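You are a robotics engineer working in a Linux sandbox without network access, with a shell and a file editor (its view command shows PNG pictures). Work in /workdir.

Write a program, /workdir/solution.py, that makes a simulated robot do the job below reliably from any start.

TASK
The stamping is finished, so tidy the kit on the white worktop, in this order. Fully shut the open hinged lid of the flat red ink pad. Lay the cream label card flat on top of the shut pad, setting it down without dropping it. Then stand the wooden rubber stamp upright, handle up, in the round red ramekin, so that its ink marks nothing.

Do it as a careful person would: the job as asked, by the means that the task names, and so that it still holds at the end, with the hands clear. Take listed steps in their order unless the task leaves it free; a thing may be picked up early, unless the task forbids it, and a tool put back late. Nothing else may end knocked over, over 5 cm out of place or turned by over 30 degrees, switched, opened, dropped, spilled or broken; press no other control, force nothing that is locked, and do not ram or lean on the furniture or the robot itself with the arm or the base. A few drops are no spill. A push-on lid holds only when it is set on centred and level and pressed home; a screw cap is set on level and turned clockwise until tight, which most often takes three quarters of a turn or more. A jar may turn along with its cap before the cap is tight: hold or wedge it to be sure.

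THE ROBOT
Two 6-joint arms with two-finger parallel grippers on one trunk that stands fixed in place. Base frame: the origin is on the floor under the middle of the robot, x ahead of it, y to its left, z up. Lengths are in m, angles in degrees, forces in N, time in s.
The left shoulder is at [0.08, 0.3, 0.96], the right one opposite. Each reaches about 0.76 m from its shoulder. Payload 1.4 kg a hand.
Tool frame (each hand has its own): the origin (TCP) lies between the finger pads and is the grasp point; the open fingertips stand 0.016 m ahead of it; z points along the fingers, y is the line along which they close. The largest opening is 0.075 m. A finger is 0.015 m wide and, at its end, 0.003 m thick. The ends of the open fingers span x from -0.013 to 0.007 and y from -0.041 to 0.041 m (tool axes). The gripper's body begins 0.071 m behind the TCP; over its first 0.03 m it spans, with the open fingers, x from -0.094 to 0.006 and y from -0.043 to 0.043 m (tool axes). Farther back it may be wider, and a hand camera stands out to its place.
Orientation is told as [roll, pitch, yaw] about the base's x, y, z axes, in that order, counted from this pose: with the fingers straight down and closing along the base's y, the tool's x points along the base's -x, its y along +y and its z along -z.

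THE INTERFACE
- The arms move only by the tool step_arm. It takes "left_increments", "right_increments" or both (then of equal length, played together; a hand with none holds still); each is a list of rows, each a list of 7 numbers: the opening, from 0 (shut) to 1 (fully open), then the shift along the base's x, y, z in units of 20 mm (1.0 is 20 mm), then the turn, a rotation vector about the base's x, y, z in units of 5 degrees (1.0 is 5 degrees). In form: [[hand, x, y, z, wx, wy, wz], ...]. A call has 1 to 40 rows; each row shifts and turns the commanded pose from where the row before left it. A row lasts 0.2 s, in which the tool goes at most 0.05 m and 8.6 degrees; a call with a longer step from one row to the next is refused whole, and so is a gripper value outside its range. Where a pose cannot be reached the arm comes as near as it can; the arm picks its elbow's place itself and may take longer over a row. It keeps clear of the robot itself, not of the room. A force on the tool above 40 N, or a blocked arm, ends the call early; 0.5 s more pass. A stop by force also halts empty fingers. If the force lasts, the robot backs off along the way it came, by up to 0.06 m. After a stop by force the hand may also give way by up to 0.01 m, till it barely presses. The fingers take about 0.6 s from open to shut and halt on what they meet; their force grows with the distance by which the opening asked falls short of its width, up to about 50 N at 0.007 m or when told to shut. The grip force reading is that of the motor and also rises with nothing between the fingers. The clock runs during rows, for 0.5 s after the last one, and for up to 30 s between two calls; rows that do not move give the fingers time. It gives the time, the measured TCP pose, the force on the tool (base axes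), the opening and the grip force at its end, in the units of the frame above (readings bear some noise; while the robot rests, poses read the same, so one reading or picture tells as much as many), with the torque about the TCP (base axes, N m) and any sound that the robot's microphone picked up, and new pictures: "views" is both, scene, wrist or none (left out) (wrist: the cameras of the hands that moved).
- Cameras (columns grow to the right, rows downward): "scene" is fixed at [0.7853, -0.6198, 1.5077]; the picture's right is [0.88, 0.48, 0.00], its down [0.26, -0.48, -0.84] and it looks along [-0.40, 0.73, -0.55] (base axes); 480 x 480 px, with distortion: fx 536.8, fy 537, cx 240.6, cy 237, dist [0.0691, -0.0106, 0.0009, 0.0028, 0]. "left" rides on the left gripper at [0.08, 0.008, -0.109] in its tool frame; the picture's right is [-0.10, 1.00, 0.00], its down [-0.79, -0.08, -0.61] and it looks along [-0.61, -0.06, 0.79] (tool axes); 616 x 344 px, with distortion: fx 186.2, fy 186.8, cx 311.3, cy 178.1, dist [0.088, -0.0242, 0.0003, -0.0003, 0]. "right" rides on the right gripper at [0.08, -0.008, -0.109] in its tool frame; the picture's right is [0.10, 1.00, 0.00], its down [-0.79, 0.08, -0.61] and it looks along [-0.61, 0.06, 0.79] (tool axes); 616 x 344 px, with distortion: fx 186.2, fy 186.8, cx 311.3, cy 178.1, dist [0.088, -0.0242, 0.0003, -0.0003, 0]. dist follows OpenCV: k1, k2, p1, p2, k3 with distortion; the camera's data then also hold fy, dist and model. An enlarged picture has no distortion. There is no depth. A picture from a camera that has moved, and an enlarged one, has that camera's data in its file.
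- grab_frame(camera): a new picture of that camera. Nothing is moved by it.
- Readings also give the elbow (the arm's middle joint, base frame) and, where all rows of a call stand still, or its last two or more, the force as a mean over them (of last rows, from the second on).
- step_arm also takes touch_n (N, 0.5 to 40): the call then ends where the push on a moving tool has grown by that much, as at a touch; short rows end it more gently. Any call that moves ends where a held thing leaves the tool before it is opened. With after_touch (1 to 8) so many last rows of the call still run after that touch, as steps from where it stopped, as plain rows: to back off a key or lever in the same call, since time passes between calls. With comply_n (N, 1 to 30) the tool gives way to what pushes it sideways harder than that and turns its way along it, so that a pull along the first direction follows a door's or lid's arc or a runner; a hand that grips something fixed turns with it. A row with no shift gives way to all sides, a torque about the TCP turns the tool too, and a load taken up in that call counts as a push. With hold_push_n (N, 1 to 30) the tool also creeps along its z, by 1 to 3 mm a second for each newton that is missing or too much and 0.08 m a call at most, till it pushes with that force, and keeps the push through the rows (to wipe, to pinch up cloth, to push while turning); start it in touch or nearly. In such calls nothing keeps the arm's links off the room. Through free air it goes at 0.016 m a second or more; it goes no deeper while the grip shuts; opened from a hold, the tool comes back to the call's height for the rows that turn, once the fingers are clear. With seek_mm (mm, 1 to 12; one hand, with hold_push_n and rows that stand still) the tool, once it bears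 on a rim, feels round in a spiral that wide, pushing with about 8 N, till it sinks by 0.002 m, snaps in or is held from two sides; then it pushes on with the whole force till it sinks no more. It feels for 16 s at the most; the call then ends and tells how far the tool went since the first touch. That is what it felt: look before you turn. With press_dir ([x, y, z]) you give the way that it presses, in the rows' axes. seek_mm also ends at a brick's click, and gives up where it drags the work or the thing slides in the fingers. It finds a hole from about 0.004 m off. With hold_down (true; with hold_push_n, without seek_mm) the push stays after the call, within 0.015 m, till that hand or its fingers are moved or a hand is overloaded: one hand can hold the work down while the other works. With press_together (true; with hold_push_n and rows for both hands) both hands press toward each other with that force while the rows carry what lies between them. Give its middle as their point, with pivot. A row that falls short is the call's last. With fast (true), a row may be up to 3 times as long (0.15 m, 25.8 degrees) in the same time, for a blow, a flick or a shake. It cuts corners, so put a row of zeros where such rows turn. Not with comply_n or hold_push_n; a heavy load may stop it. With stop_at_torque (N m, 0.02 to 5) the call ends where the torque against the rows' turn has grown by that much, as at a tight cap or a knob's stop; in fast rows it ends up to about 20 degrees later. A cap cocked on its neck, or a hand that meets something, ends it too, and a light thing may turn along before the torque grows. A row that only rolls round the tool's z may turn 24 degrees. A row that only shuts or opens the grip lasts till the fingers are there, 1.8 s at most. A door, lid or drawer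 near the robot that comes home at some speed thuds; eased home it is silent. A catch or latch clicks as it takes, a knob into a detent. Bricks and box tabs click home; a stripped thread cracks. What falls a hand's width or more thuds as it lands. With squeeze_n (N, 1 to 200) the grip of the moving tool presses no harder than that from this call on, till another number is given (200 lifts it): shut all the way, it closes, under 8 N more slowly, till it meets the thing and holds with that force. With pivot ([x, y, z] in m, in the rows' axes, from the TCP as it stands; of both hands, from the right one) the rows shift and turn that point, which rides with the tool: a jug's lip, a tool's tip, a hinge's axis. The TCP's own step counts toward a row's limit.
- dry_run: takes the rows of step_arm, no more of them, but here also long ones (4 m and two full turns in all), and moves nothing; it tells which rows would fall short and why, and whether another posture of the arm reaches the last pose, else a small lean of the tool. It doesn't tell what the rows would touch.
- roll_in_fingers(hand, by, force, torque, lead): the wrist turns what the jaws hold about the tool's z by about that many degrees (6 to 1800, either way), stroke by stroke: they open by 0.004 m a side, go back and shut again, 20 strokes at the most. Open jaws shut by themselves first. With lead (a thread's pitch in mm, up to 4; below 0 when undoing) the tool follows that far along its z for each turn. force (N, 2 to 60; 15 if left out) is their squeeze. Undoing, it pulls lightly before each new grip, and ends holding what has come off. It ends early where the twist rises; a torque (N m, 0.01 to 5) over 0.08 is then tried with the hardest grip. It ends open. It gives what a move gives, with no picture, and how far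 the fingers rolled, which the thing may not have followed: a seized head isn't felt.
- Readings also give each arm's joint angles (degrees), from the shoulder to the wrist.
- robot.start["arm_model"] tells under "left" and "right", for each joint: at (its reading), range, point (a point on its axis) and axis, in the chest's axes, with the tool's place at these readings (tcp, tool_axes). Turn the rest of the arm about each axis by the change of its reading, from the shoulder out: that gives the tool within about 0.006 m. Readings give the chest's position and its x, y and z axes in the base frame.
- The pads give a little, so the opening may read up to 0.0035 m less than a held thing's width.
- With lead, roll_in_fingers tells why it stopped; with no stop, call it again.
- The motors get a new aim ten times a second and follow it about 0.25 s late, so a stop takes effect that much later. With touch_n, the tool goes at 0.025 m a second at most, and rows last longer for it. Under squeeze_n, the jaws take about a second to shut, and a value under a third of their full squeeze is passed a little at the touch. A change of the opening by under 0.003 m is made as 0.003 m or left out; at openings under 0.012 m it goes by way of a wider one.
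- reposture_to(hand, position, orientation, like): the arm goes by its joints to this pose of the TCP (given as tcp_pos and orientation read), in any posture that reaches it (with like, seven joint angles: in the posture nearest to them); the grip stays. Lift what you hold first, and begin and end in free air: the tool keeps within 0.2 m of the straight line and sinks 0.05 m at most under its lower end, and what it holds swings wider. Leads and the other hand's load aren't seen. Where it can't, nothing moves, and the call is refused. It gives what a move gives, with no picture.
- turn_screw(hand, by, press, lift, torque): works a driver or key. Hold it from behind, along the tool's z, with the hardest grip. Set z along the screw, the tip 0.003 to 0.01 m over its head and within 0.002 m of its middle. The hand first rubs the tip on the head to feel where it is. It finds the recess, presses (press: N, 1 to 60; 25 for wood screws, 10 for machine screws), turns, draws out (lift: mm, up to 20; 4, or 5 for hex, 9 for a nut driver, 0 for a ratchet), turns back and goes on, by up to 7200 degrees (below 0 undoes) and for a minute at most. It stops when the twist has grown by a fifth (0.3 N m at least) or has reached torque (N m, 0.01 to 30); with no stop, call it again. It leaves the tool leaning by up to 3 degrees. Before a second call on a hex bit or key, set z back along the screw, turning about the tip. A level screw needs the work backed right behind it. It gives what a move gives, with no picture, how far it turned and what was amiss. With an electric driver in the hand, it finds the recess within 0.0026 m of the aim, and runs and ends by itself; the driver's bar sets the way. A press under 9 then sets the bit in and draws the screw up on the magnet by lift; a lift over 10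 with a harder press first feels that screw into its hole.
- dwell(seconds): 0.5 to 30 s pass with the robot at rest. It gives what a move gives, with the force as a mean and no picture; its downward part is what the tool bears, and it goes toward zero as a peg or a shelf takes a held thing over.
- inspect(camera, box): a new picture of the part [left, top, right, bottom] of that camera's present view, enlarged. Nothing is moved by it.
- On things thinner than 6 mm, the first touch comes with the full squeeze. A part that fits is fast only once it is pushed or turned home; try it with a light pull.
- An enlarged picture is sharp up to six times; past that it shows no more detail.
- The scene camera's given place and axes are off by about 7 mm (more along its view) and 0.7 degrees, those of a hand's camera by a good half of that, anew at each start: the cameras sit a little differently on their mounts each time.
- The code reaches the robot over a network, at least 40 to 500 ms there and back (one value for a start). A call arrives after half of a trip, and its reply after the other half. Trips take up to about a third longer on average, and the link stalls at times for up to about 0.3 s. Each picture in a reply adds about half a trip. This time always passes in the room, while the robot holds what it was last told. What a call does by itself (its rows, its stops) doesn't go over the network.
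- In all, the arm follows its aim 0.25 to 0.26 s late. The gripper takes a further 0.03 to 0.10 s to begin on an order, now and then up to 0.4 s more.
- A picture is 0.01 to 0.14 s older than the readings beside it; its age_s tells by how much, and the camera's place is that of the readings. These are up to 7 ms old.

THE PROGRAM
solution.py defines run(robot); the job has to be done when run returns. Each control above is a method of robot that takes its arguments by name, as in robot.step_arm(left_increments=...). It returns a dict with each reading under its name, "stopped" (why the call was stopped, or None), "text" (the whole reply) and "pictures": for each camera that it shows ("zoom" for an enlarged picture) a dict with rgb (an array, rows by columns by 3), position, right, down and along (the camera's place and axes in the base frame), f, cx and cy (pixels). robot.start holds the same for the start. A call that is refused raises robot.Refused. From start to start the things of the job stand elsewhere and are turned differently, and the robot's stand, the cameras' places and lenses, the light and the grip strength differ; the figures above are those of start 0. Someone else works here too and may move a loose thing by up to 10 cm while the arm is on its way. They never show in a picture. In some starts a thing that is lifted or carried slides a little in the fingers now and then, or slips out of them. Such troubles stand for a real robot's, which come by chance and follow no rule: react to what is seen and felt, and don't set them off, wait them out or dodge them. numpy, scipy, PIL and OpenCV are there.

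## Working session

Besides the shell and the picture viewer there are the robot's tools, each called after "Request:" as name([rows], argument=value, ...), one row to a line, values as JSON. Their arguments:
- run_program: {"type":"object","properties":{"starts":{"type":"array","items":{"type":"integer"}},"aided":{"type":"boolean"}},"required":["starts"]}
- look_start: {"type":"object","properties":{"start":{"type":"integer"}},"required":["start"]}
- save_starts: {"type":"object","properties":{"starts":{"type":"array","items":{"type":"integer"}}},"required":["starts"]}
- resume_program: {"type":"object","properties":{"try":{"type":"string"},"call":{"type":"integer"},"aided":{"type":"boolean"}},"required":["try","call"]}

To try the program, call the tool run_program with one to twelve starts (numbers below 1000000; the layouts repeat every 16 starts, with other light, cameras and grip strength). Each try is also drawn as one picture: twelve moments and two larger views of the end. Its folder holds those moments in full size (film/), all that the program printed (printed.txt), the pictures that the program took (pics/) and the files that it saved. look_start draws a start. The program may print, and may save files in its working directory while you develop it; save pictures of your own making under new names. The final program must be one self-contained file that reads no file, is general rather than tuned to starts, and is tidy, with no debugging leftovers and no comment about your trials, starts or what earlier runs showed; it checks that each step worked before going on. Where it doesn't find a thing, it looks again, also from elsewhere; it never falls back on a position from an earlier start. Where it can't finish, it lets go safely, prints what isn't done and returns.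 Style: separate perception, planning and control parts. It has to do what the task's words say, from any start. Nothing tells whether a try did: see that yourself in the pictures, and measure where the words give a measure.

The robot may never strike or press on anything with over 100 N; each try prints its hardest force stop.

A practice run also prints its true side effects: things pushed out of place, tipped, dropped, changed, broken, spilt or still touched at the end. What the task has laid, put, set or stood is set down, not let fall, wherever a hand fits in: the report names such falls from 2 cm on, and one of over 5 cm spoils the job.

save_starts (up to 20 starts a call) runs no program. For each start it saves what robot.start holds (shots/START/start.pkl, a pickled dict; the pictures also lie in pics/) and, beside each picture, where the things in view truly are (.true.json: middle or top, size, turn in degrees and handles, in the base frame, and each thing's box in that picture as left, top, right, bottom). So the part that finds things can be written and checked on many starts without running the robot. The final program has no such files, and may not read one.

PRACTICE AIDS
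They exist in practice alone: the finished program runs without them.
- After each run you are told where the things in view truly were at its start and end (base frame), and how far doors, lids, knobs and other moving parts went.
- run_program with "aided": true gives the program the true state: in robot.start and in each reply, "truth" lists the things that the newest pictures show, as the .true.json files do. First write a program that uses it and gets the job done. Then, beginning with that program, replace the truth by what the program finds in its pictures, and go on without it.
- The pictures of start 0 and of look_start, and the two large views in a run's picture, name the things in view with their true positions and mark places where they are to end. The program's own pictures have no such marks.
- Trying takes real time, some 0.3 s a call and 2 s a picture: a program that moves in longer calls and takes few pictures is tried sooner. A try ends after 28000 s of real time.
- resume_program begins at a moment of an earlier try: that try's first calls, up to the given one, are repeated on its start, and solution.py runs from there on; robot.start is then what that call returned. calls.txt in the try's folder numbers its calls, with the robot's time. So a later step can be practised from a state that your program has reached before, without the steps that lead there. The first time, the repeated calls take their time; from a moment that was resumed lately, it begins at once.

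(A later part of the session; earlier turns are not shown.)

```bash
cd /workdir && cat src/26_eyes.py src/30_planning.py
```

```text
# ======================================================================================
# Perception: looking
# ======================================================================================

NOTABLE_SHIFT, NOTABLE_TURN = 0.005, 6
SEARCH_RADIUS = 0.18


class Eyes:
    """Takes pictures, finds the things in them and keeps the belief up to date."""

    def __init__(self, robot):
        self.robot, self.belief = robot, Belief(robot.start)
        self.cameras = {name: robot.start["pictures"][name] for name in ("scene", *SIDES)}
        self.fingers_seen, self.moved, self.sightings = set(), set(), Counter()

    def sure_of(self, name):
        """Whether two pictures have agreed on a thing, so that it is not taken for a look-alike."""
        return self.sightings[name] >= 2

    def look(self, camera, sought=()):
        """Study a whole picture; returns the names of the things seen."""
        self.cameras[camera] = self.robot.grab_frame(camera=camera)["pictures"][camera]
        return self.study(View(camera, self.cameras[camera]), sought)

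    def zoom(self, camera, place, sought=(), half_width=0.14):
        """Study an enlarged picture of the surroundings of a place, if the camera has it in view."""
        view = self._enlarged(camera, place, half_width)
        return self.study(view, sought) if view else set()

    def measure_fingers(self, side):
        """Find a hand's open fingertips in its picture: they tell how its camera is mounted."""
        if side in self.fingers_seen:
            return
        view = self._enlarged(side, apply(self.belief.hand(side), (-0.006, 0, 0.006)), 0.034)
        self.belief.expect_fingers(side)
        fit = self._fit(view, "fingers", "fingers")
        if fit and fit.coverage > 0.85 and not self.belief.misfits(view, {"fingers": fit}):
            self.belief.learn(view, {"fingers": fit})
            self.fingers_seen.add(side)

    def _enlarged(self, camera, place, half_width):
        belief, lens = self.belief, self.cameras[camera]
        given = camera_pose(lens) if camera == "scene" else belief.readings[camera] @ belief.mounts[camera]
        x, y, depth = apply(inverse(belief.camera(camera, given)), place)
        size = np.array(lens["rgb"].shape[1::-1])
        pixel = np.array([x, y]) / max(depth, 1e-3) * lens["f"] + (lens["cx"], lens["cy"])
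        if depth < 0.05 or (pixel < 0).any() or (pixel > size).any():
            return None
        window = size * min(1, 2 * half_width * lens["f"] / depth / size.min())
        corner = np.clip(pixel - window / 2, 0, size - window)
        reply = self.robot.inspect(camera=camera, box=[int(v) for v in (*corner, *(corner + window))])
        return View(camera, reply["pictures"]["zoom"])

    def study(self, view, sought=()):
        """Follow the known things in a view and search it for those that are sought or missing."""
        belief, fits, guesses = self.belief, {}, {}
        camera = belief.camera(view.camera, view.given)
        over_worktop = camera[0, 3] > (belief.place("edge")[0] if "edge" in belief.things else 0.40)
        for name in (*THINGS, "edge") if over_worktop else THINGS:
            fit = self._fit(view, name, name) if name in belief.things else None
            due = name in THINGS and name in belief.things and view.shows(view.pixels_of(camera, belief.place(name)))
            if (name in sought or due) and not (fit and fit.agreement > 0.85 and fit.coverage > 0.5):
                lenient = name == "edge" or name in sought and self.sure_of(name)
                found, guess = self._search(view, name, 0.5 if lenient else 0.72)
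                if found and not (fit and fit.coverage * fit.agreement > found.coverage * found.agreement - 0.1):
                    fit, guesses[name] = found, guess
            if fit and fit.agreement > 0.7 and fit.coverage > 0.3:
                fits[name] = fit
        seen = self._take_in(view, fits, guesses)
        self.sightings.update(seen)
        pink = cv2.erode(view.colours["pink"], np.ones((3, 3)))
        belief.pink_votes += sample(pink, view.pixels_of(camera, SEARCH_AREA)) > 0.7
        return seen

    def _take_in(self, view, fits, guesses):
        """Learn from the fits; a thing that is new or plainly elsewhere is placed afresh."""
        belief = self.belief
        known = {name: fit for name, fit in fits.items() if name in belief.things}
        odd = belief.misfits(view, known)
        belief.learn(view, {name: fit for name, fit in known.items() if name not in odd})
        fresh = {name: fit for name, fit in fits.items()
                 if name not in known or name in odd and (name in guesses or fit.coverage * fit.agreement > 0.55)}
        before = {name: belief.pose(name) for name in fresh if name in known}
        for name in fresh:
            if name in guesses:
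                belief.expect(name, *guesses[name])
                self.sightings[name] *= self.sure_of(name)
            else:
                belief.unsettle(name)
        belief.learn(view, fresh)
        for name, pose in before.items():
            distance, turn = gap_between(pose, belief.pose(name))
            if distance > NOTABLE_SHIFT or turn > NOTABLE_TURN and name != "ramekin":
                self.moved.add(name)
        return set(fits) - (set(odd) - set(fresh))

    def _fit(self, view, name, slot):
        """Fit a thing's shape, starting from where the belief has it under the slot's name."""
        belief, shape = self.belief, SHAPES[name]
        camera, place = belief.camera(view.camera, view.given), belief.place(slot)

        def screens(other):
            rise = belief.place(other)[2] - place[2]
            nearer = np.linalg.norm(belief.place(other) - camera[:3, 3]) < np.linalg.norm(place - camera[:3, 3])
            return SHAPES[other].colour == shape.colour or (rise > 0 if abs(rise) > 0.004 else nearer)

        others = [other for other in THINGS if name != "fingers" and other != name and other in belief.things]
        parts = [part for other in filter(screens, others)
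                 for part in SHAPES[other].silhouettes(view, inverse(camera) @ belief.pose(other), belief.angle(other))]
        return fit_shape(view, shape, *belief.forecast(view, slot), parts)

    def _search(self, view, name, coverage):
        """The best convincing fit anywhere that the thing can be, and the guess that led to it."""
        best = (None, None)
        for guess in self._guesses(view, name):
            self.belief.expect("guess", *guess)
            fit = self._fit(view, name, "guess")
            if (fit and fit.agreement > 0.78 and fit.coverage > (best[0].coverage if best[0] else coverage)
                    and not self.belief.misfits(view, {"guess": fit})):
                best = (fit, guess)
        return best

    def _guesses(self, view, name):
        """Poses, each with a lid angle and a holder, from which to try a fit."""
        belief, known = self.belief, self.belief.things.get(name)
        camera = belief.camera(view.camera, view.given)
        if name == "edge":
            return likely_edge(view, camera)
        if known and known.holder:
            hand = belief.hand(known.holder)
            return [(shifted(hand @ frame(rotation(LEFT * turn)) @ belief.grip(name), -UP * sunk), 0, known.holder)
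                    for turn in (0, -14, 14) for sunk in (0, 0.008)]
        angles = (0,) if name != "pad" or known and not known.angle else (92, 2, 60, 125) if known else (92,)
        guesses = likely_places(view, camera, SHAPES[name], [(np.eye(4), angle) for angle in angles], self._area(name))
        for number, (pose, angle) in enumerate(guesses):
            if known and angle < 45:
                turn = yaw_of(belief.pose(name)) - yaw_of(pose)
                guesses[number] = pose @ standing((0, 0, 0), turn - wrapped(turn, min(SHAPES[name].period, 180))), angle
        return guesses

    def _area(self, name):
        """The places where a thing may stand, each at the height of what is there to stand on."""
        belief, area = self.belief, SEARCH_AREA.copy()
        if "edge" in belief.things:
            area = area[apply(inverse(belief.pose("edge")), area)[:, 0] > -0.008]
        if self.sure_of(name):
            area = area[np.linalg.norm(area[:, :2] - belief.place(name)[:2], axis=1) < SEARCH_RADIUS]
        if name == "card" and "pad" in belief.things and belief.angle("pad") < 45:
            area[(abs(apply(inverse(belief.pose("pad")), area)[:, :2]) < PAD_HALF).all(1), 2] = PAD_HEIGHT
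        if name == "stamp" and "ramekin" in belief.things:
            area[np.linalg.norm(area - belief.place("ramekin"), axis=1) < 0.03, 2] = RAMEKIN_FLOOR
        return area


# ======================================================================================
# Planning: room and reach
# ======================================================================================

class Failed(Exception):
    """A step of the job cannot be done."""


class Interrupted(Exception):
    """A move was stopped before its end."""


@dataclass
class Solid:
    """An obstacle: a box, with its upright edges rounded outward by a radius."""
    pose: np.ndarray
    low: tuple
    high: tuple
    radius: float = 0.0

    def distance(self, points):
        local = apply(inverse(self.pose), points)
        beyond = np.maximum(np.subtract(self.low, local), local - self.high)
        flat = (np.linalg.norm(np.maximum(beyond[:, :2], 0), axis=1)
                + np.minimum(beyond[:, :2].max(1), 0) - self.radius)
        sides = np.c_[flat, beyond[:, 2]]
        return np.linalg.norm(np.maximum(sides, 0), axis=1) + np.minimum(sides.max(1), 0)


# Along a finger: z, its least x and its thickness.
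FINGER_SECTIONS = [(0.0167, -0.006, 0.003), (0.010, -0.011, 0.004), (0.003, -0.016, 0.005), (-0.007, -0.024, 0.008),
                   (-0.021, -0.037, 0.015), (-0.033, -0.055, 0.024), (-0.042, -0.082, 0.029), (-0.056, -0.095, 0.028),
                   (-0.072, -0.095, 0.025)]
# The gripper's body, its motor and the camera on its bracket: x, y, z and radius.
HAND_BALLS = np.array(
    [(x, y, z, 0.008) for x in (-0.086, -0.058, -0.03, -0.002) for y in (-0.035, 0, 0.035) for z in (-0.079, -0.095)]
    + [(-0.044, 0, z, 0.036) for z in (-0.125, -0.15)]
    + [(x, 0, -0.123, 0.01) for x in (0.005, 0.03, 0.055)] + [(0.085, 0, -0.12, 0.019)])
# For each load: the opening that holds it and the clearance that it is carried with.
CARRYING = {"card": (0.001, 0.012), "stamp": (0.03, 0.02)}


@lru_cache
def hand_balls(opening, tips):
    fingers = [(x, sense * (opening / 2 + y), z, 0) for z, least, thickness in FINGER_SECTIONS if tips or z < 0
               for x in np.linspace(least, 0.006, 3 - int(least / 0.03)) for y in (0, thickness) for sense in (-1, 1)]
    return np.vstack([fingers, HAND_BALLS])


FINGERTIPS = hand_balls(0, True)[hand_balls(0, True)[:, 2] > -0.01, :3]
BULK = {"card": np.array([(x, y, 0) for x in np.linspace(-1, 1, 5) for y in (-1, 0, 1)]) * [*CARD_HALF, 0],
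        "stamp": np.vstack([box((*-STAMP_HALF, 0), (*STAMP_HALF, 0.017)), lathe((KNOB_RADIUS, 0.066), count=8)])}


def between(a, b, share):
    """The pose that lies this share of the straight way from a to b."""
    turn = rotation_vector(b[:3, :3] @ a[:3, :3].T)
    return frame(rotation(turn * share) @ a[:3, :3], a[:3, 3] + share * (b[:3, 3] - a[:3, 3]))


def tip_at(point, axes):
    """The tool's pose with the fingertips at a point."""
    return frame(axes, point - axes @ TIP)


def touching(point, axes):
    """The tool's pose with the lowest part of the shut fingertips at a point."""
    tips = FINGERTIPS @ axes.T
    lowest = tips[:, 2].min()
    return frame(axes, point - (*tips[tips[:, 2] < lowest + 0.001, :2].mean(0), lowest))


class Space:
    """What an arm can reach and how much room it has there."""

    def __init__(self, belief, side, ignored=()):
        self.belief, self.side, self.arm = belief, side, belief.arms[side]
        self.solids = [solid for name in ("edge", "pad", "lid", "ramekin", "stamp", "other hand")
                       if name not in ignored for solid in self.solids_of(name)]

    def solids_of(self, name):
        belief = self.belief
        if name == "other hand":
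            return [Solid(WATCH_POSES[SIDES[self.side == "left"]], (-0.05, 0, -0.22), (0.06, 0, 0.02), 0.05)]
        if name == "edge":
            edge = belief.pose("edge") if "edge" in belief.things else standing((0.32, 0, 0), 0)
            return [Solid(edge, (0, -2, -1), (2, 2, 0)), Solid(edge, (0.33, -2, 0), (2, 2, 0.035))]
        thing = "pad" if name == "lid" else name
        if thing not in belief.things or belief.holder(thing):
            return []
        pose = belief.pose(thing)
        if name == "pad":
            return [Solid(pose, (*-PAD_HALF, 0), (*PAD_HALF, 0.014))]
        if name == "lid":
            return [Solid(pose @ lid_frame(belief.angle("pad")),
                          (-PAD_HALF[0], -LID_LENGTH, 0), (PAD_HALF[0], 0, LID_THICKNESS))]
        if name == "ramekin":
            return [Solid(pose, (0, 0, 0), (0, 0, RAMEKIN_HEIGHT), RAMEKIN_RADIUS)]
        return [Solid(pose, (*-STAMP_HALF, 0), (*STAMP_HALF, 0.02)),
                Solid(pose, (0, 0, 0), (0, 0, KNOB_HEIGHT + KNOB_RADIUS), KNOB_RADIUS)]

    def distance(self, points):
        return np.min([solid.distance(points) for solid in self.solids], axis=0)

    def joints(self, pose):
        return self.arm.joints(self.belief.reading_for(self.side, pose))

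    def room(self, pose, joints, opening, tips=True):
        """Clearance as a share of what is wanted: little at the fingertips, more farther up."""
        balls = hand_balls(opening, tips)
        _, _, elbow, knuckle, wrist, _ = self.arm.chain(joints)[1] - UP * NOMINAL_WORKTOP
        points = np.vstack([apply(pose, balls[:, :3]), wrist, np.linspace(knuckle, elbow, 4)])
        radii = np.r_[balls[:, 3], np.full(5, 0.042)]
        wanted = np.r_[np.clip(0.2 * (TIP[2] - balls[:, 2]), 0.008, 0.025), np.full(5, 0.03)]
        return ((self.distance(points) - radii) / wanted).min()

    def ease(self, poses, opening, tips=True):
        """Up to 2 for poses with plenty of reach and room; far below 0 where either is lacking."""
        reach, room = 1.0, 1.0
        for pose in poses:
            joints = self.joints(pose)
            reach = min(reach, (self.arm.margin(joints) - 3) / 20)
            if reach < 0:
                return -np.inf
            room = min(room, self.room(pose, joints, opening, tips))
            if room < 0.25:
                return -np.inf
        return reach + room

    def way(self, goal, opening):
        """Joint waypoints that take the empty hand to a pose, lifting it as far as the way needs."""
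        start, end = self.arm.joints(self.belief.readings[self.side]), self.joints(goal)

        def room(waypoints):
            steps = [a + (b - a) * share for a, b in zip([start, *waypoints], waypoints)
                     for share in np.linspace(0, 1, int(abs(b - a).max() / 4) + 2)[1:]]
< truncated lines 292-296 >
..., 0])
            waypoints = [start + raised, end + raised, end] if lift else [end]
            best = max(best, (room(waypoints), waypoints), key=lambda way: way[0])
            if best[0] >= wanted:
                break
        return best[1]

    def way_with(self, load, grip, start, goal):
        """The lowest poses above start and goal between which a held thing can be carried, or None."""
        bulk, (opening, clearance) = apply(grip, BULK[load]), CARRYING[load]
        for height in np.arange(0.031, 0.125, 0.0125):
            ends = [shifted(pose, UP * (height - apply(pose, bulk)[:, 2].min())) for pose in (start, goal)]
            way = [between(*ends, share) for share in np.linspace(0, 1, 11)]
            if (self.distance(np.vstack([apply(pose, bulk) for pose in way])).min() > clearance
                    and self.ease(way, opening) > 0.6):
                return ends
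        return None


# ======================================================================================
# Planning: the moves of the job
# ======================================================================================

HOVER = 0.05
PINCH_LEAN, PINCH_OPENING = 70, 0.071
LAY_LEANS = (55, 62, 70)
CARD_INSIDE = 0.008
CARD_LEEWAY = np.array([0.02, 0.018])

# Poses from which a hand looks over the worktop: side, place, azimuth, lean, roll.
WATCH_POSES = {"left": frame(tool_axes(-8, 45), (0.31, 0.31, 0.27)),
               "right": frame(tool_axes(30, 47), (0.30, -0.20, 0.27))}
LOOKOUTS = [(side, frame(tool_axes(*posture), place)) for side, place, posture in [
    ("left", (0.34, 0.27, 0.21), (-10, 33, 0)),
    ("left", (0.46, 0.14, 0.19), (-25, 45, -85)),
    ("left", (0.47, 0.26, 0.19), (-5, 45, 70)),
    ("right", (0.33, -0.04, 0.19), (45, 38, 0)),
    ("right", (0.43, 0.02, 0.18), (42, 52, 70)),
    ("left", (0.52, 0.20, 0.17), (-15, 50, 0)),
]]


@dataclass
class Posture:
    side: str
    axes: np.ndarray


def postures(belief, place, leans, rolls=(0,), swings=(0, -25, 25, -50, 50)):
    """Ways to point either hand at a place, each with how far it departs from the plainest."""
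    for side, lean, roll, swing in product(SIDES, leans, rolls, swings):
        azimuth = bearing(place - belief.arms[side].foot) + swing
        yield Posture(side, tool_axes(azimuth, lean, roll)), abs(swing) / 150 + abs(roll) / 300 + abs(lean - leans[0]) / 60


def best_of(rated, what):
    score, choice = max(rated, key=lambda pair: pair[0], default=(-np.inf, None))
    if score == -np.inf:
        raise Failed(f"no hand has the reach and the room to {what}")
    return choice


def spaces(belief, ignored=()):
    return {side: Space(belief, side, ignored) for side in SIDES}


# ---- the lid

def lid_sweep(belief, axes):
    """Poses that bring the fingertips down behind the open lid and then along its arc."""
    pad, angle = belief.pose("pad"), belief.angle("pad")

    def behind(turn, inward, gap):
        return tip_at(apply(pad @ lid_frame(turn), (0, inward - LID_LENGTH, LID_THICKNESS + gap)), axes)

    first = behind(angle, -0.006, 0.028)
    arc = [behind(turn, 0.014, 0.002) for turn in np.linspace(angle, min(30, angle - 10), 6)]
    return [shifted(first, UP * 0.02 - axes[:, 2] * 0.03), first, *arc]


def plan_lid_sweep(belief):
    whole, lidless = spaces(belief), spaces(belief, ("lid",))

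    def rate(posture):
        poses = lid_sweep(belief, posture.axes)
        return min(whole[posture.side].ease(poses[:2], 0), lidless[posture.side].ease(poses[3::2], 0))

    return best_of(((rate(posture) - cost, posture)
                    for posture, cost in postures(belief, belief.place("pad"), (45, 35, 55, 65), (0, -60, 60))),
                   "push the lid")


def lid_catch(belief):
    """Where to press the lid home: near its free edge, above the tray."""
    return apply(belief.pose("pad") @ lid_frame(belief.angle("pad")), (0, 0.018 - LID_LENGTH, LID_THICKNESS))


def plan_touch(belief, points, what):
    """A posture in which the shut fingertips can come down on the first point and slide through the others."""
    space = spaces(belief)

    def rate(posture):
        poses = [touching(point, posture.axes) for point in points]
        poses += [shifted(pose, UP * HOVER) for pose in (poses[0], poses[-1])]
        return space[posture.side].ease(poses, 0, tips=False)

    return best_of(((rate(posture) - cost, posture)
                    for posture, cost in postures(belief, np.mean(points, axis=0), (40, 30, 50, 60), (0, -60, 60))),
                   what)


# ---- the card on the worktop

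def card_inside_edge(belief):
    """How far the card's middle lies within the worktop's front edge, and how far it juts out."""
    card = inverse(belief.pose("edge")) @ belief.pose("card")
    return card[0, 3], -apply(card, BULK["card"])[:, 0].min()


def card_can_be_pinched(belief):
    inside, overhang = card_inside_edge(belief)
    return inside < CARD_INSIDE + 0.003 + max(0, (overhang + inside - 0.033) / 2)


def card_touch(belief):
    """Where to press on the card so that the worktop still bears the finger at its edge."""
    return belief.place("card") + AHEAD * 0.012 + UP * 0.001


def plan_card_route(belief):
    """Shifts, from where it lies, that slide the card to the front edge past the other things."""
    card, edge = belief.pose("card"), belief.pose("edge")
    outward = (CARD_INSIDE - card_inside_edge(belief)[0]) * edge[:3, 0]
    space, corners = Space(belief, "left", ("edge", "other hand")), apply(card, BULK["card"])
    cloth = SEARCH_AREA[belief.pink_votes >= 2][::3]

    def clearance(shift):
        to_cloth = np.linalg.norm(corners[:, None] + shift - cloth, axis=2).min(initial=1) - 0.018
        return min(space.distance(corners + shift).min(), to_cloth, 0.02)

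    def rate(route):
        gaps = [clearance(a + (b - a) * share) for a, b in zip([0 * outward, *route], route)
                for share in np.linspace(0, 1, 9)[1:]]
        length = np.linalg.norm(np.diff([0 * outward, *route], axis=0), axis=1).sum()
        return min(gaps) + np.mean(gaps) - 0.1 * length

    routes = [[outward]]
    for aside in np.outer([0.015, 0.03, 0.05, 0.075, 0.1, 0.13], [-1, 1]).ravel():
        routes += [[outward + aside * edge[:3, 1]], [aside * edge[:3, 1], outward + aside * edge[:3, 1]]]
    return max(routes if np.linalg.norm(outward) > 0.015 else routes[:1], key=rate)


def level(axes):
    """The level direction in which the fingers point."""
    return heading(bearing(axes[:, 2]))


def card_pinch(belief, axes):
    """The tool's pose to pinch the card's overhang, the card's pose in the shut fingers and its depth in them.

    The fingers slope, so the rising lower one lifts the card's near end while its far end stays down.
    """
    card, edge, forward = belief.pose("card"), belief.pose("edge"), level(axes)
    inside, slope = card_inside_edge(belief)[0], np.radians(90 - PINCH_LEAN)
    near = (CARD_HALF / np.maximum(abs(forward @ card[:3, :2]), 1e-6)).min()
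    far = (BULK["card"] @ card[:3, :3].T @ forward).max()
    skew = forward @ edge[:3, 0]
    depth = min(0.02, near - 0.012, near - (inside + 0.0045 + 0.006 * np.sqrt(1 - skew**2)) / skew)
    tip_height = (far + near - depth) * np.sin(slope)
    tip = card[:3, 3] + forward * (depth - near + tip_height * np.tan(slope)) + UP * tip_height
    lifted = rotation(np.cross(UP, forward) * (90 - PINCH_LEAN)) @ card[:3, :3]
    pose = tip_at(tip, axes)
    return pose, inverse(pose) @ frame(lifted, tip + axes[:, 2] * (near - depth)), depth


def card_drawn_in(belief, pinch):
    """The pinching tool's pose, moved over the worktop as far as the things there allow."""
    space = Space(belief, "left", ("edge", "other hand"))
    free = space.distance(apply(belief.pose("card"), BULK["card"])).min()
    return shifted(pinch, level(pinch[:3, :3]) * np.clip(free - 0.01, 0, 0.03))


def plan_card_pinch(belief):
    """A posture to pinch the card in, such that the same hand can carry it to the pad and lay it well."""
    space, rated = spaces(belief), []
    for side, roll, azimuth in product(SIDES, (-90, 90), (0, -15, 15, -30, 30, -40, 40)):
        axes = tool_axes(azimuth, PINCH_LEAN, roll)
        pinch, grip, depth = card_pinch(belief, axes)
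        taking = space[side].ease([pinch, shifted(pinch, -level(axes) * 0.03)], PINCH_OPENING, tips=False)
        if depth > 0.009 and taking > 0:
            putting = best_put(space[side], "card", grip, pinch)[0]
            merit = min(taking, 1.4) + putting + min(depth / 0.018, 1) - abs(azimuth) / 100
            rated.append((merit, Posture(side, axes)))
    return best_of(rated, "carry the card to the pad")


# ---- the card on the pad

def card_lay(axes, grip, place):
    """Poses that lay the held card with its middle on a place, and the opening at the second.

    At the first the card's far end touches down. At the second the lower fingertip, and the card's
    near end with it, has sunk to just above the surface.
    """
    held = frame(axes) @ grip
    corners = apply(held, BULK["card"])
    foot, flatten = corners[corners[:, 2].argmin()], righting(held)
    origin = place - foot - flatten @ (held[:3, 3] - foot)
    sunk = origin + foot + flatten @ (axes @ TIP - foot) + UP * 0.007 - level(axes) * 0.003
    downward = -axes[:, 1] * np.sign(axes[2, 1])
    opening = min(0.06, 2 * (sunk - origin - axes @ TIP) @ downward)
    return frame(axes, origin), tip_at(sunk - downward * opening / 2, axes), opening


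def lid_top(belief):
    return belief.place("pad") + UP * PAD_HEIGHT


def card_release(belief, sunk, opening):
    """Poses that draw the lower finger from under the card, past the pad's rim, down and away."""
    back, pad = -level(sunk[:3, :3]), Solid(belief.pose("pad"), (*-PAD_HALF, -1), (*PAD_HALF, 1))
    tips = apply(sunk, hand_balls(opening, True)[:, :3])
    tips = tips[tips[:, 2] < PAD_HEIGHT + 0.015]
    way = next(way for way in np.arange(0.016, 0.2, 0.002) if pad.distance(tips + back * way).min() > 0.003)
    dipped = shifted(sunk, back * (way + 0.004) - UP * 0.014)
    return [shifted(sunk, back * way), dipped, shifted(dipped, back * 0.015),
            shifted(dipped, back * 0.02 + UP * HOVER)]


def card_puts(space, grip, start):
    """Axes to lay the held card with, rated by reach, room, steepness and how it lines up with the pad."""
    belief = space.belief
    roll = max((-90, 90), key=lambda roll: tool_axes(0, PINCH_LEAN, roll)[2, 1] * start[2, 1])
    for lean, askew in product(LAY_LEANS, (0, -6, 6, -12, 12, -20, 20, -30, 30, -45, 45, -65, 65, 90)):
        held = frame(tool_axes(0, lean, roll)) @ grip
        aligned = yaw_of(belief.pose("pad")) - yaw_of(frame(righting(held)) @ held)
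        lay, sunk, opening = card_lay(tool_axes(wrapped(aligned + askew, 180), lean, roll), grip, lid_top(belief))
        ease = space.ease([lay], 0, tips=False)
        if ease > 0:
            ease = min(ease, space.ease([sunk, *card_release(belief, sunk, opening)[1:]], opening, tips=False))
            yield min(ease, 1.7) - abs(askew) / 30 - (lean - LAY_LEANS[0]) / 30, lay


def card_off_centre(belief):
    """Where the card's middle lies along and across the lid, or None if it does not lie on it."""
    offset = apply(inverse(belief.pose("pad")), belief.place("card"))
    on_lid = offset[2] > 0.8 * PAD_HEIGHT and (abs(offset[:2]) < PAD_HALF).all()
    return offset[:2] if on_lid and not belief.holder("card") else None


def card_nudge(belief, axes):
    """Poses between which the shut fingertips push the card's jutting edge back over the lid."""
    pad, offset = belief.pose("pad"), card_off_centre(belief)
    axis = np.argmax(abs(offset) - CARD_LEEWAY)
    outward = pad[:3, axis] * np.sign(offset[axis])
    extent = (BULK["card"] @ belief.pose("card")[:3, :3].T @ outward).max()
    near = (CARD_HALF / np.maximum(abs(outward @ belief.pose("card")[:3, :2]), 1e-6)).min()
    pose = touching(belief.place("card") - UP * 0.008, axes)
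    tips = apply(pose, FINGERTIPS)
    front = ((tips[tips[:, 2] < PAD_HEIGHT + 0.002] - pad[:3, 3]) @ outward).min()
    ends = abs(offset[axis]) + extent + 0.008, max(PAD_HALF[axis] + 0.001, near)
    return [shifted(pose, outward * (end - front)) for end in ends]


def plan_card_nudge(belief):
    space = spaces(belief)

    def rate(posture):
        start, end = card_nudge(belief, posture.axes)
        return space[posture.side].ease([shifted(start, UP * HOVER), start, end], 0, tips=False)

    return best_of(((rate(posture) - cost, posture)
                    for posture, cost in postures(belief, belief.place("card"), (40, 30, 50, 60), (0, -60, 60))),
                   "push the card to the middle of the pad")


# ---- the stamp

def stamp_grasp(belief, axes):
    """The tool's pose with the knob between the pads, a little high so that it has room to sag."""
    knob = apply(belief.pose("stamp"), UP * KNOB_HEIGHT)
    return frame(axes, knob - UP * 0.004 * (knob[2] > 0.04))


def stamp_set(axes, grip, place):
    """The tool's pose, turned as little as need be from the axes, with the held stamp standing on a place."""
    axes = righting(frame(axes) @ grip) @ axes
    return frame(axes, place - axes @ grip[:3, 3])


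def ramekin_floor(belief):
    return belief.place("ramekin") + UP * RAMEKIN_FLOOR


def stamp_puts(space, grip, start):
    """Poses to stand the held stamp in the ramekin with, rated by reach and room."""
    floor = ramekin_floor(space.belief)
    axes = stamp_set(start[:3, :3], grip, floor)[:3, :3]
    for swing in (0, -25, 25, -50, 50):
        turn = bearing(floor - space.arm.foot) + swing - bearing(axes[:, 2])
        down = stamp_set(rotation(UP * turn) @ axes, grip, floor)
        yield space.ease([down, stamp_released(down)], 0.05, tips=False) - abs(swing) / 150, down


def stamp_released(pose):
    return shifted(pose, UP * 0.015 - pose[:3, 2] * 0.06)


def plan_stamp_grasp(belief):
    space, rated = spaces(belief, ("stamp",)), []
    for posture, cost in postures(belief, belief.place("stamp"), (45, 35, 55, 62)):
        grasp = stamp_grasp(belief, posture.axes)
        taking = space[posture.side].ease([grasp, shifted(grasp, -grasp[:3, 2] * 0.06)], FULL_OPENING)
        if taking > 0:
            putting = best_put(space[posture.side], "stamp", inverse(grasp) @ belief.pose("stamp"), grasp)[0]
            rated.append((min(taking, putting) - cost, posture))
    return best_of(rated, "move the stamp into the ramekin")


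# ---- carrying

def best_put(space, load, grip, start):
    """The rating of the best pose to put a held thing down with, that pose and the way to it."""
    puts = (card_puts if load == "card" else stamp_puts)(space, grip, start)
    for rating, goal in sorted(puts, key=lambda put: -put[0])[:6]:
        way = space.way_with(load, grip, start, goal) if rating > -np.inf else None
        if way:
            return rating, goal, way
    return -np.inf, None, None
```

```bash
cd /workdir && cat src/40_control.py src/50_job.py
```

```text
# ======================================================================================
# Control
# ======================================================================================

JOINT_STIFFNESS = np.array([80, 80, 80, 10, 10, 10])  # N m per radian
USUAL_LAG = np.array([0.2, 0.55, 0.5, 0.4, 0.3, 0.3])  # degrees that a moving joint trails its command
LARGEST_LAG = 2.2


class Arm:
    """Moves one soft arm: it leads each joint by the lag that it has shown and by the load that it is to bear."""

    def __init__(self, robot, belief, side):
        self.robot, self.belief, self.side, self.model = robot, belief, side, belief.arms[side]
        self.opening, self.width, self.clicked = FULL_OPENING, FULL_OPENING, False
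        self.lag = np.array([-USUAL_LAG, USUAL_LAG])
        self.start_afresh()

    @property
    def pose(self):
        return self.belief.hand(self.side)

    @property
    def tip(self):
        return apply(self.pose, TIP)

    @property
    def aimed(self):
        return self.belief.hand(self.side, self.model.pose(self.target))

    def start_afresh(self):
        """Take the present reading for the robot's command, which is unknown after a stop."""
        self.command, self.target, self.lead = self.belief.readings[self.side], self._read_joints(), np.zeros(6)

    def _read_joints(self):
        return self.model.joints(self.belief.readings[self.side])

    def _joints_for(self, pose):
        return self.model.joints(self.belief.reading_for(self.side, pose))

    def _aim(self, joints, push=0.0):
        """The joint command that brings the arm to these angles with the tips pushing down so hard."""
        self.lead = np.clip(self.lead + 2 * (joints - self.target), *self.lag)
        self.target = joints
        tool, points, ways = self.model.chain(joints)
        torques = (np.cross(apply(tool, TIP) - points, -UP * push) * ways).sum(1)
        aim = joints + self.lead + np.degrees(torques / JOINT_STIFFNESS)
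        return np.clip(aim, self.model.low - (0, 0, 6, 0, 0, 0) + 1, self.model.high - 1)

    def _play(self, aims, openings=None, **options):
        """Send joint commands as rows, split where a step would be too long."""
        rows = []
        for aim, opening in zip(aims, [self.opening] * len(aims) if openings is None else openings):
            goal = self.model.pose(aim)
            shift = goal[:3, 3] - self.command[:3, 3]
            turn = rotation_vector(goal[:3, :3] @ self.command[:3, :3].T)
            count = int(max(np.linalg.norm(shift) / 0.04, np.linalg.norm(turn) / 8)) + 1
            rows += [np.r_[opening / FULL_OPENING, shift / count / 0.02, turn / count / 5].tolist()] * count
            self.command, self.opening = goal, opening
        for first in range(0, len(rows), 40):
            reply = self.robot.step_arm(**{self.side + "_increments": rows[first:first + 40]}, **options)
            for side in SIDES:
                self.belief.moved_to(side, read_pose(reply, side))
            self.width = reply[self.side + "_grip_width"]
            self.clicked |= "click" in str(reply.get("heard"))
            if reply["stopped"] or any("out of reach" in key for key in reply):
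                self.start_afresh()
                raise Interrupted(reply["stopped"] or "the arm fell short")

    def _play_free(self, targets):
        """Move through free air and learn how far each joint trails in the direction that it last went."""
        before, aims = self._read_joints(), [self._aim(joints) for joints in targets]
        self._play(aims + aims[-1:])
        now = self._read_joints()
        trail = np.clip(aims[-1] - now, -LARGEST_LAG, LARGEST_LAG)
        went = np.array([before - now, now - before]) > 0.15
        self.lag += 0.6 * (trail - self.lag) * (went & np.isclose(self.lead, self.lag))
        self.lag = np.array([np.min([*self.lag, trail], axis=0), np.max([*self.lag, trail], axis=0)])

    def _line(self, start, goal, step):
        distance, turn = gap_between(start, goal)
        count = int(max(distance / step, turn / min(7, 400 * step))) + 1
        return [self._joints_for(between(start, goal, k / count)) for k in range(1, count + 1)]

    def _lines(self, poses, step):
        return [joints for ends in zip([self.aimed, *poses], poses) for joints in self._line(*ends, step)]

    def travel(self, goal, opening):
        """Take the empty hand to a pose through free air."""
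        self.opening, targets = opening, [self.target]
        for waypoint in Space(self.belief, self.side).way(goal, opening):
            distance, turn = gap_between(self.model.pose(targets[-1]), self.model.pose(waypoint))
            count = int(max(distance / 0.03, turn / 7, abs(waypoint - targets[-1]).max() / 6)) + 1
            targets += list(np.linspace(targets[-1], waypoint, count + 1)[1:])
        self._play_free(targets[1:])

    def glide(self, *poses, step=0.015):
        """Move through poses on straight lines in free air, so far a row."""
        self._play_free(self._lines(poses, step))

    def brush(self, *poses, step=0.006):
        """Move through poses on straight lines where the hand may touch something."""
        aims = [self._aim(joints) for joints in self._lines(poses, step)]
        self._play(aims + aims[-1:])

    def settle(self, pose, step=0.015, tolerance=0.0015):
        """Move to a pose and lead the joints on till the readings agree with it."""
        self.glide(pose, step=step)
        for _ in range(5):
            distance, turn = gap_between(self.pose, pose)
            if distance < tolerance and turn < 0.8:
                break
            error = self.target - self._read_joints()
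            self.lead = np.select([error < -0.06, error > 0.06], list(self.lag), self.lead)
            self._play_free([self.target])

    def grip(self, opening, rows=1, toward=None, **options):
        """Open or shut the fingers over so many rows, moving toward a pose meanwhile if one is given."""
        start, shares = self.aimed, np.r_[np.linspace(0, 1, rows + 1)[1:], 1, 1]
        aims = [self._aim(self.target if toward is None else self._joints_for(between(start, toward, share)))
                for share in shares]
        self._play(aims, np.interp(shares, (0, 1), (min(self.opening, self.width), opening)), **options)

    def wait(self, seconds):
        self._play([self._aim(self.target)] * int(seconds * 5))

    def press(self, pose, force):
        """Bring the fingertips to a pose close by and push down there."""
        joints = self._joints_for(pose)
        self._play([self._aim(joints, force * share) for share in (0.4, 0.8, 1, 1)])

    def slide(self, shift, force, tolerance=0.0015):
        """Draw the pressing fingertips along a level shift; returns how far they went."""
        start, wanted = self.tip, shift
        for _ in range(6):
            aims = [self._aim(joints, force) for joints in self._lines([shifted(self.aimed, wanted)], 0.008)]
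            self._play(aims + aims[-1:])
            wanted = (start + shift - self.tip) * (1, 1, 0)
            if np.linalg.norm(wanted) < tolerance:
                break
            wanted *= min(0.8, 0.02 / np.linalg.norm(wanted))
        return (self.tip - start) * (1, 1, 0)

    def lift_off(self, height):
        """Take the load off without moving the fingertips, then raise them."""
        self.target, self.lead = self._read_joints(), np.zeros(6)
        self.glide(shifted(self.pose, UP * height), step=0.01)


# ======================================================================================
# The job
# ======================================================================================

ATTEMPTS = 4
PRESS_FORCES = (3, 6, 9, 12, 16, 20, 25, 30)
DRAG_FORCE = 3.5
STAMP_SQUEEZE = 30
LEAST_WIDTH = {"card": 0.0002, "stamp": 0.012}


class Job:
    def __init__(self, robot):
        self.eyes = Eyes(robot)
        self.belief = self.eyes.belief
        self.arms = {side: Arm(robot, self.belief, side) for side in SIDES}
        self.arm = self.arms["left"]
        self.taken_from = None

    @property
    def idle_side(self):
        return SIDES[self.arm.side == "left"]

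    @property
    def load(self):
        return next((name for name in BULK if self.belief.holder(name)), None)

    def use(self, side):
        """Hand the work to one arm; the other withdraws to where it watches."""
        if side != self.arm.side:
            self.withdraw()
            self.arm = self.arms[side]
        return self.arm

    def withdraw(self):
        self.arm.travel(WATCH_POSES[self.arm.side], FULL_OPENING)

    def stand_back(self):
        """Put down what is held and withdraw."""
        with suppress(Interrupted):
            if self.load:
                self.let_go()
            self.withdraw()

    def persist(self, step, done, tries, complaint):
        """Repeat a step till it has had its effect; get clear after a stop and look anew at a dead end."""
        dead_ends = 0
        for _ in range(tries):
            if done():
                return
            try:
                step()
            except Interrupted as reason:
                print(f"A move was stopped: {reason}")
                self.get_clear()
            except Failed as reason:
                dead_ends += 1
                if dead_ends > 2:
                    raise
                print(f"Looking anew: {reason}")
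                self.stand_back()
                self.survey()
        if not done():
            raise Failed(complaint)

    def get_clear(self):
        with suppress(Interrupted):
            self.arm.lift_off(0.02)
        self.arm.start_afresh()
        if self.load:
            self.still_holds()

    # ---- looking

    def survey(self):
        """Raise the hands and look until everything has been found."""
        for arm in self.arms.values():
            if arm.tip[2] < 0.08:
                arm.glide(shifted(arm.pose, (-0.025, 0, 0.09 - arm.tip[2])), step=0.03)
        for side, arm in self.arms.items():
            arm.travel(WATCH_POSES[side], FULL_OPENING)
            self.eyes.measure_fingers(side)
        everything = (*THINGS, "edge")
        for camera in ("scene", *SIDES):
            self.eyes.look(camera, everything)
        for count, (side, pose) in enumerate(LOOKOUTS, 1):
            self.use(side).travel(pose, FULL_OPENING)
            self.eyes.measure_fingers(side)
            self.eyes.look(side, everything)
            missing = [name for name in everything if not self.eyes.sure_of(name)]
            if count >= 2 and not missing:
                return
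        if not all(name in self.belief.things for name in missing):
            raise Failed("could not find: " + ", ".join(missing))

    def overview(self):
        """Refresh where everything stands, with the cameras that are not at work."""
        self.eyes.look("scene")
        self.eyes.zoom(self.idle_side, np.mean([self.belief.place(name) for name in THINGS], axis=0), half_width=0.2)

    def glance(self, *names, witnesses=1):
        """Look at things with the working hand, then with the other cameras till enough have seen each."""
        place, seen = np.mean([self.belief.place(name) for name in names], axis=0), Counter()
        for camera in (self.arm.side, "scene", self.idle_side):
            seen.update(self.eyes.zoom(camera, place, names))
            if all(seen[name] >= witnesses for name in names):
                break
        return all(seen[name] for name in names)

    def find(self, *names, witnesses=1):
        """Look at things until they are seen at rest, if need be from elsewhere."""
        lookouts = iter(LOOKOUTS)
        for _ in range(len(LOOKOUTS) + ATTEMPTS):
            self.eyes.moved.clear()
            if self.glance(*names, witnesses=witnesses):
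                if not self.eyes.moved & set(names):
                    return
                self.arm.wait(1)
                continue
            side, pose = next(lookouts, (None, None))
            if side is None:
                break
            if self.load:
                self.arm.glide(shifted(self.arm.pose, UP * 0.02 - level(self.arm.pose[:3, :3]) * 0.01))
            else:
                self.use(side).travel(pose, FULL_OPENING)
            self.eyes.look(self.arm.side, names)
        raise Failed("lost sight of the " + " and the ".join(names))

    def approach(self, names, plan, hover, opening):
        """Plan, take the hand to the plan's hover pose and look; gives no posture if things were elsewhere."""
        self.overview()
        posture = plan()
        goal = hover(posture.axes)
        self.use(posture.side).travel(goal, opening)
        before = [self.belief.pose(name) for name in names]
        self.find(*names)
        changes = [gap_between(pose, self.belief.pose(name)) for name, pose in zip(names, before)]
        changes.append(gap_between(self.arm.pose, goal))
        return posture.axes if (np.array(changes) < (0.015, 10)).all() and self.arm.side == posture.side else None

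    # ---- carrying

    def take(self, name, pose):
        """Note that the fingers have shut on a thing; tells whether they did."""
        self.taken_from = self.belief.place(name) * (1, 1, 0)
        self.belief.expect(name, pose, holder=self.arm.side)
        return self.still_holds()

    def still_holds(self):
        """Tell by the fingers' width whether the load is there; if it is not, find where it lies."""
        name, arm = self.load, self.arm
        if arm.width > LEAST_WIDTH[name]:
            return True
        pose = self.belief.pose(name)
        print(f"The {name} is not in the fingers.")
        self.belief.expect(name, standing((*pose[:2, 3], 0), yaw_of(pose)))
        arm.grip(0.045, squeeze_n=200)
        arm.glide(shifted(arm.pose, -arm.pose[:3, 2] * 0.045), shifted(arm.pose, UP * 0.04 - arm.pose[:3, 2] * 0.06))
        self.find(name)
        return False

    def bring(self, target, start):
        """Carry the load to above its target and look; gives the pose to put it down with, unless things changed."""
        belief, name = self.belief, self.load
        _, goal, way = best_put(Space(belief, self.arm.side), name, belief.grip(name), start)
        if way is None:
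            raise Failed(f"the hand has not the reach and the room to bring the {name} to the {target}")
        self.arm.glide(way[0], step=0.008)
        self.arm.glide(way[1])
        if not self.still_holds():
            return None
        before = belief.place(target)
        self.find(target)
        return goal if np.linalg.norm(belief.place(target) - before) < 0.015 else None

    def let_go(self):
        """Put the load back down where it was taken from."""
        belief, arm, name = self.belief, self.arm, self.load
        axes, grip = arm.pose[:3, :3], belief.grip(name)
        if name == "card":
            down, sunk, opening = card_lay(axes, grip, self.taken_from + AHEAD * 0.03)
        else:
            down = sunk = stamp_set(axes, grip, self.taken_from)
            opening = 0.055
        arm.glide(*Space(belief, arm.side).way_with(name, grip, arm.pose, down) or [arm.pose])
        arm.settle(down, step=0.006)
        belief.expect(name, belief.pose(name))
        arm.grip(opening, rows=8, toward=sunk, squeeze_n=200)
        away = shifted(sunk, -level(axes) * 0.04)
        arm.glide(away, shifted(away, UP * HOVER), step=0.008)

    # ---- step 1: the lid

    def pad_is_shut(self):
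        return self.belief.things["pad"].angle == 0

    def shut_pad(self):
        self.persist(lambda: self.tip_lid() if self.belief.angle("pad") > 20 else self.press_lid(),
                     self.pad_is_shut, 3 * ATTEMPTS, "the lid does not stay shut")

    def tip_lid(self):
        """Push the lid from behind until it falls."""
        belief = self.belief
        axes = self.approach(["pad"], lambda: plan_lid_sweep(belief), lambda axes: lid_sweep(belief, axes)[0], 0)
        if axes is None:
            return
        _, first, *arc = lid_sweep(belief, axes)
        self.arm.glide(first)
        self.arm.brush(*arc)
        self.arm.glide(shifted(arc[-1], UP * 0.03))
        belief.expect("pad", belief.pose("pad"), 4)
        self.find("pad")

    def press_lid(self):
        """Press the lid harder and harder until its catch clicks, and see that it is then down."""
        belief = self.belief
        axes = self.approach(["pad"], lambda: plan_touch(belief, [lid_catch(belief)], "press the lid"),
                             lambda axes: touching(lid_catch(belief) + UP * HOVER, axes), 0)
        if axes is None or belief.angle("pad") > 20:
            return
        self.arm.settle(touching(lid_catch(belief) + UP * 0.005, axes), tolerance=0.0025)
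        for force in PRESS_FORCES:
            self.arm.press(touching(lid_catch(belief) - UP * 0.001, axes), force)
            if self.arm.clicked:
                break
        self.arm.lift_off(HOVER)
        belief.expect("pad", belief.pose("pad"), 1)
        self.find("pad")
        if belief.angle("pad") < (5 if self.arm.clicked else 1.8):
            belief.expect("pad", belief.pose("pad"), 0)
        self.arm.clicked = False

    # ---- step 2: the card

    def card_is_laid(self, leeway=CARD_LEEWAY):
        offset = card_off_centre(self.belief)
        return offset is not None and (abs(offset) < leeway).all()

    def lay_card(self):
        nudges = []

        def step():
            if self.load:
                self.put_card(self.arm.pose)
            elif card_off_centre(self.belief) is not None:
                nudges.append(self.nudge_card())
            elif card_can_be_pinched(self.belief):
                self.pinch_card()
            else:
                self.drag_card()

        self.persist(step, lambda: self.card_is_laid(CARD_LEEWAY + 0.003 * len(nudges)),
                     6 * ATTEMPTS, "the card does not come to lie on the pad")

    def drag_card(self):
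        """Slide the card under the shut fingertips toward the worktop's edge."""
        belief = self.belief

        def plan():
            spots = [card_touch(belief) + shift for shift in (0, *plan_card_route(belief))]
            return plan_touch(belief, spots, "slide the card")

        axes = self.approach(["card"], plan, lambda axes: touching(card_touch(belief) + UP * HOVER, axes), 0)
        if axes is None:
            return
        self.arm.settle(touching(card_touch(belief) + UP * 0.005, axes), tolerance=0.0025)
        self.arm.press(touching(card_touch(belief), axes), DRAG_FORCE)
        gone = np.zeros(3)
        for shift in plan_card_route(belief):
            gone += self.arm.slide(shift - gone, DRAG_FORCE)
        self.arm.lift_off(HOVER)
        belief.expect("card", shifted(belief.pose("card"), gone))
        self.find("card")

    def pinch_card(self):
        """Take the card by its overhang."""
        belief = self.belief
        axes = self.approach(
            ["card"], lambda: plan_card_pinch(belief),
            lambda axes: shifted(card_pinch(belief, axes)[0], UP * 0.07 - level(axes) * 0.03), PINCH_OPENING)
        if axes is None or not card_can_be_pinched(belief):
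            return
        pinch, grip, _ = card_pinch(belief, axes)
        drawn_in = card_drawn_in(belief, pinch)
        self.arm.glide(shifted(pinch, -level(axes) * 0.025))
        self.arm.settle(shifted(pinch, -level(axes) * 0.008), step=0.008, tolerance=0.0025)
        self.arm.settle(pinch, step=0.004)
        self.arm.grip(0, rows=8)
        if self.take("card", self.arm.pose @ grip):
            self.put_card(drawn_in)

    def put_card(self, start):
        """Set the card's far end on the lid, lower its near end on the opening finger and draw that away."""
        belief, arm = self.belief, self.arm
        goal = self.bring("pad", start)
        if goal is None:
            return
        belief.unsettle("card")
        for camera in ("scene", self.idle_side):
            self.eyes.zoom(camera, belief.place("card"), ["card"], half_width=0.1)
        lay, sunk, opening = card_lay(goal[:3, :3], belief.grip("card"), lid_top(belief))
        arm.settle(shifted(lay, UP * 0.006), step=0.008, tolerance=0.002)
        arm.glide(lay, step=0.003)
        card = frame(righting(belief.pose("card"))) @ belief.pose("card")
        belief.expect("card", standing(lid_top(belief), yaw_of(card)))
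        arm.grip(opening, rows=10, toward=sunk)
        arm.brush(*card_release(belief, sunk, opening), step=0.005)
        self.find("card", "pad", witnesses=2)

    def nudge_card(self):
        """Push a card that juts out over the lid's rim back onto it."""
        belief = self.belief
        axes = self.approach(["card", "pad"], lambda: plan_card_nudge(belief),
                             lambda axes: shifted(card_nudge(belief, axes)[0], UP * HOVER), 0)
        if axes is None or card_off_centre(belief) is None or self.card_is_laid():
            return
        start, end = card_nudge(belief, axes)
        self.arm.settle(start, step=0.01)
        self.arm.brush(end, step=0.003)
        self.arm.glide(start, shifted(start, UP * HOVER), step=0.01)
        belief.expect("card", shifted(belief.pose("card"), 0.6 * (end - start)[:3, 3]))
        self.find("card", "pad", witnesses=2)

    # ---- step 3: the stamp

    def stamp_is_home(self):
        stamp = self.belief.pose("stamp")
        offset = stamp[:3, 3] - ramekin_floor(self.belief)
        return not self.load and np.linalg.norm(offset) < 0.016 and tilt_of(stamp) < 10

    def stand_stamp(self):
        self.persist(lambda: self.put_stamp() if self.load else self.grasp_stamp(),
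                     self.stamp_is_home, 4 * ATTEMPTS, "the stamp does not come to stand in the ramekin")

    def grasp_stamp(self):
        """Take the stamp by its knob."""
        belief = self.belief

        def short_of(axes, distance):
            return shifted(stamp_grasp(belief, axes), -axes[:, 2] * distance)

        axes = self.approach(["stamp"], lambda: plan_stamp_grasp(belief),
                             lambda axes: short_of(axes, 0.065), FULL_OPENING)
        if axes is None:
            return
        self.arm.settle(short_of(axes, 0.012), step=0.01, tolerance=0.003)
        self.eyes.moved.clear()
        if not self.glance("stamp") or "stamp" in self.eyes.moved:
            self.arm.glide(short_of(axes, 0.065))
            return
        self.arm.settle(short_of(axes, 0), step=0.006)
        self.arm.grip(0.04)
        self.arm.grip(0, rows=4, squeeze_n=STAMP_SQUEEZE)
        self.take("stamp", belief.pose("stamp"))

    def put_stamp(self):
        """Lower the stamp into the ramekin by stages, centring it by sight at each, and let go."""
        belief, arm = self.belief, self.arm
        goal = self.bring("ramekin", arm.pose)
        if goal is None:
            return

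        def above(height):
            return stamp_set(goal[:3, :3], belief.grip("stamp"), ramekin_floor(belief) + UP * height)

        for height in (0.052, 0.043, 0.022, 0.008):
            for _ in range(3):
                arm.settle(above(height), step=0.008, tolerance=0.002)
                if not self.still_holds():
                    return
                belief.unsettle("stamp")
                self.glance("stamp", "ramekin")
                if np.linalg.norm((above(height) - arm.pose)[:2, 3]) < 0.003:
                    break
        arm.brush(above(-0.002), step=0.003)
        belief.expect("stamp", standing((*belief.place("stamp")[:2], RAMEKIN_FLOOR), yaw_of(belief.pose("stamp"))),
                      askew=True)
        arm.grip(0.055, rows=4, squeeze_n=200)
        arm.glide(stamp_released(arm.pose), step=0.01)
        self.find("stamp", "ramekin", witnesses=3)

    # ---- the end

    def review(self):
        """Withdraw and look at the result; redo what has not held."""
        for _ in range(ATTEMPTS):
            self.withdraw()
            self.overview()
            self.find("pad", "card")
            self.find("stamp", "ramekin")
            if self.card_is_laid(CARD_LEEWAY + 0.006) and self.stamp_is_home():
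                return self.withdraw()
            self.lay_card()
            self.stand_stamp()
        raise Failed("the things do not stay where they were put")


def run(robot):
    job = Job(robot)
    steps = [("find the things", job.survey), ("shut the ink pad", job.shut_pad),
             ("lay the card on the pad", job.lay_card), ("stand the stamp in the ramekin", job.stand_stamp),
             ("see that it all holds", job.review)]
    for done, (_, step) in enumerate(steps):
        try:
            step()
        except (Failed, Interrupted, robot.Refused) as reason:
            print(f"Not done: {'; '.join(words for words, _ in steps[done:])} ({reason}).")
            return job.stand_back()
    print("Done: the pad is shut, the card lies on it and the stamp stands in the ramekin.")
```

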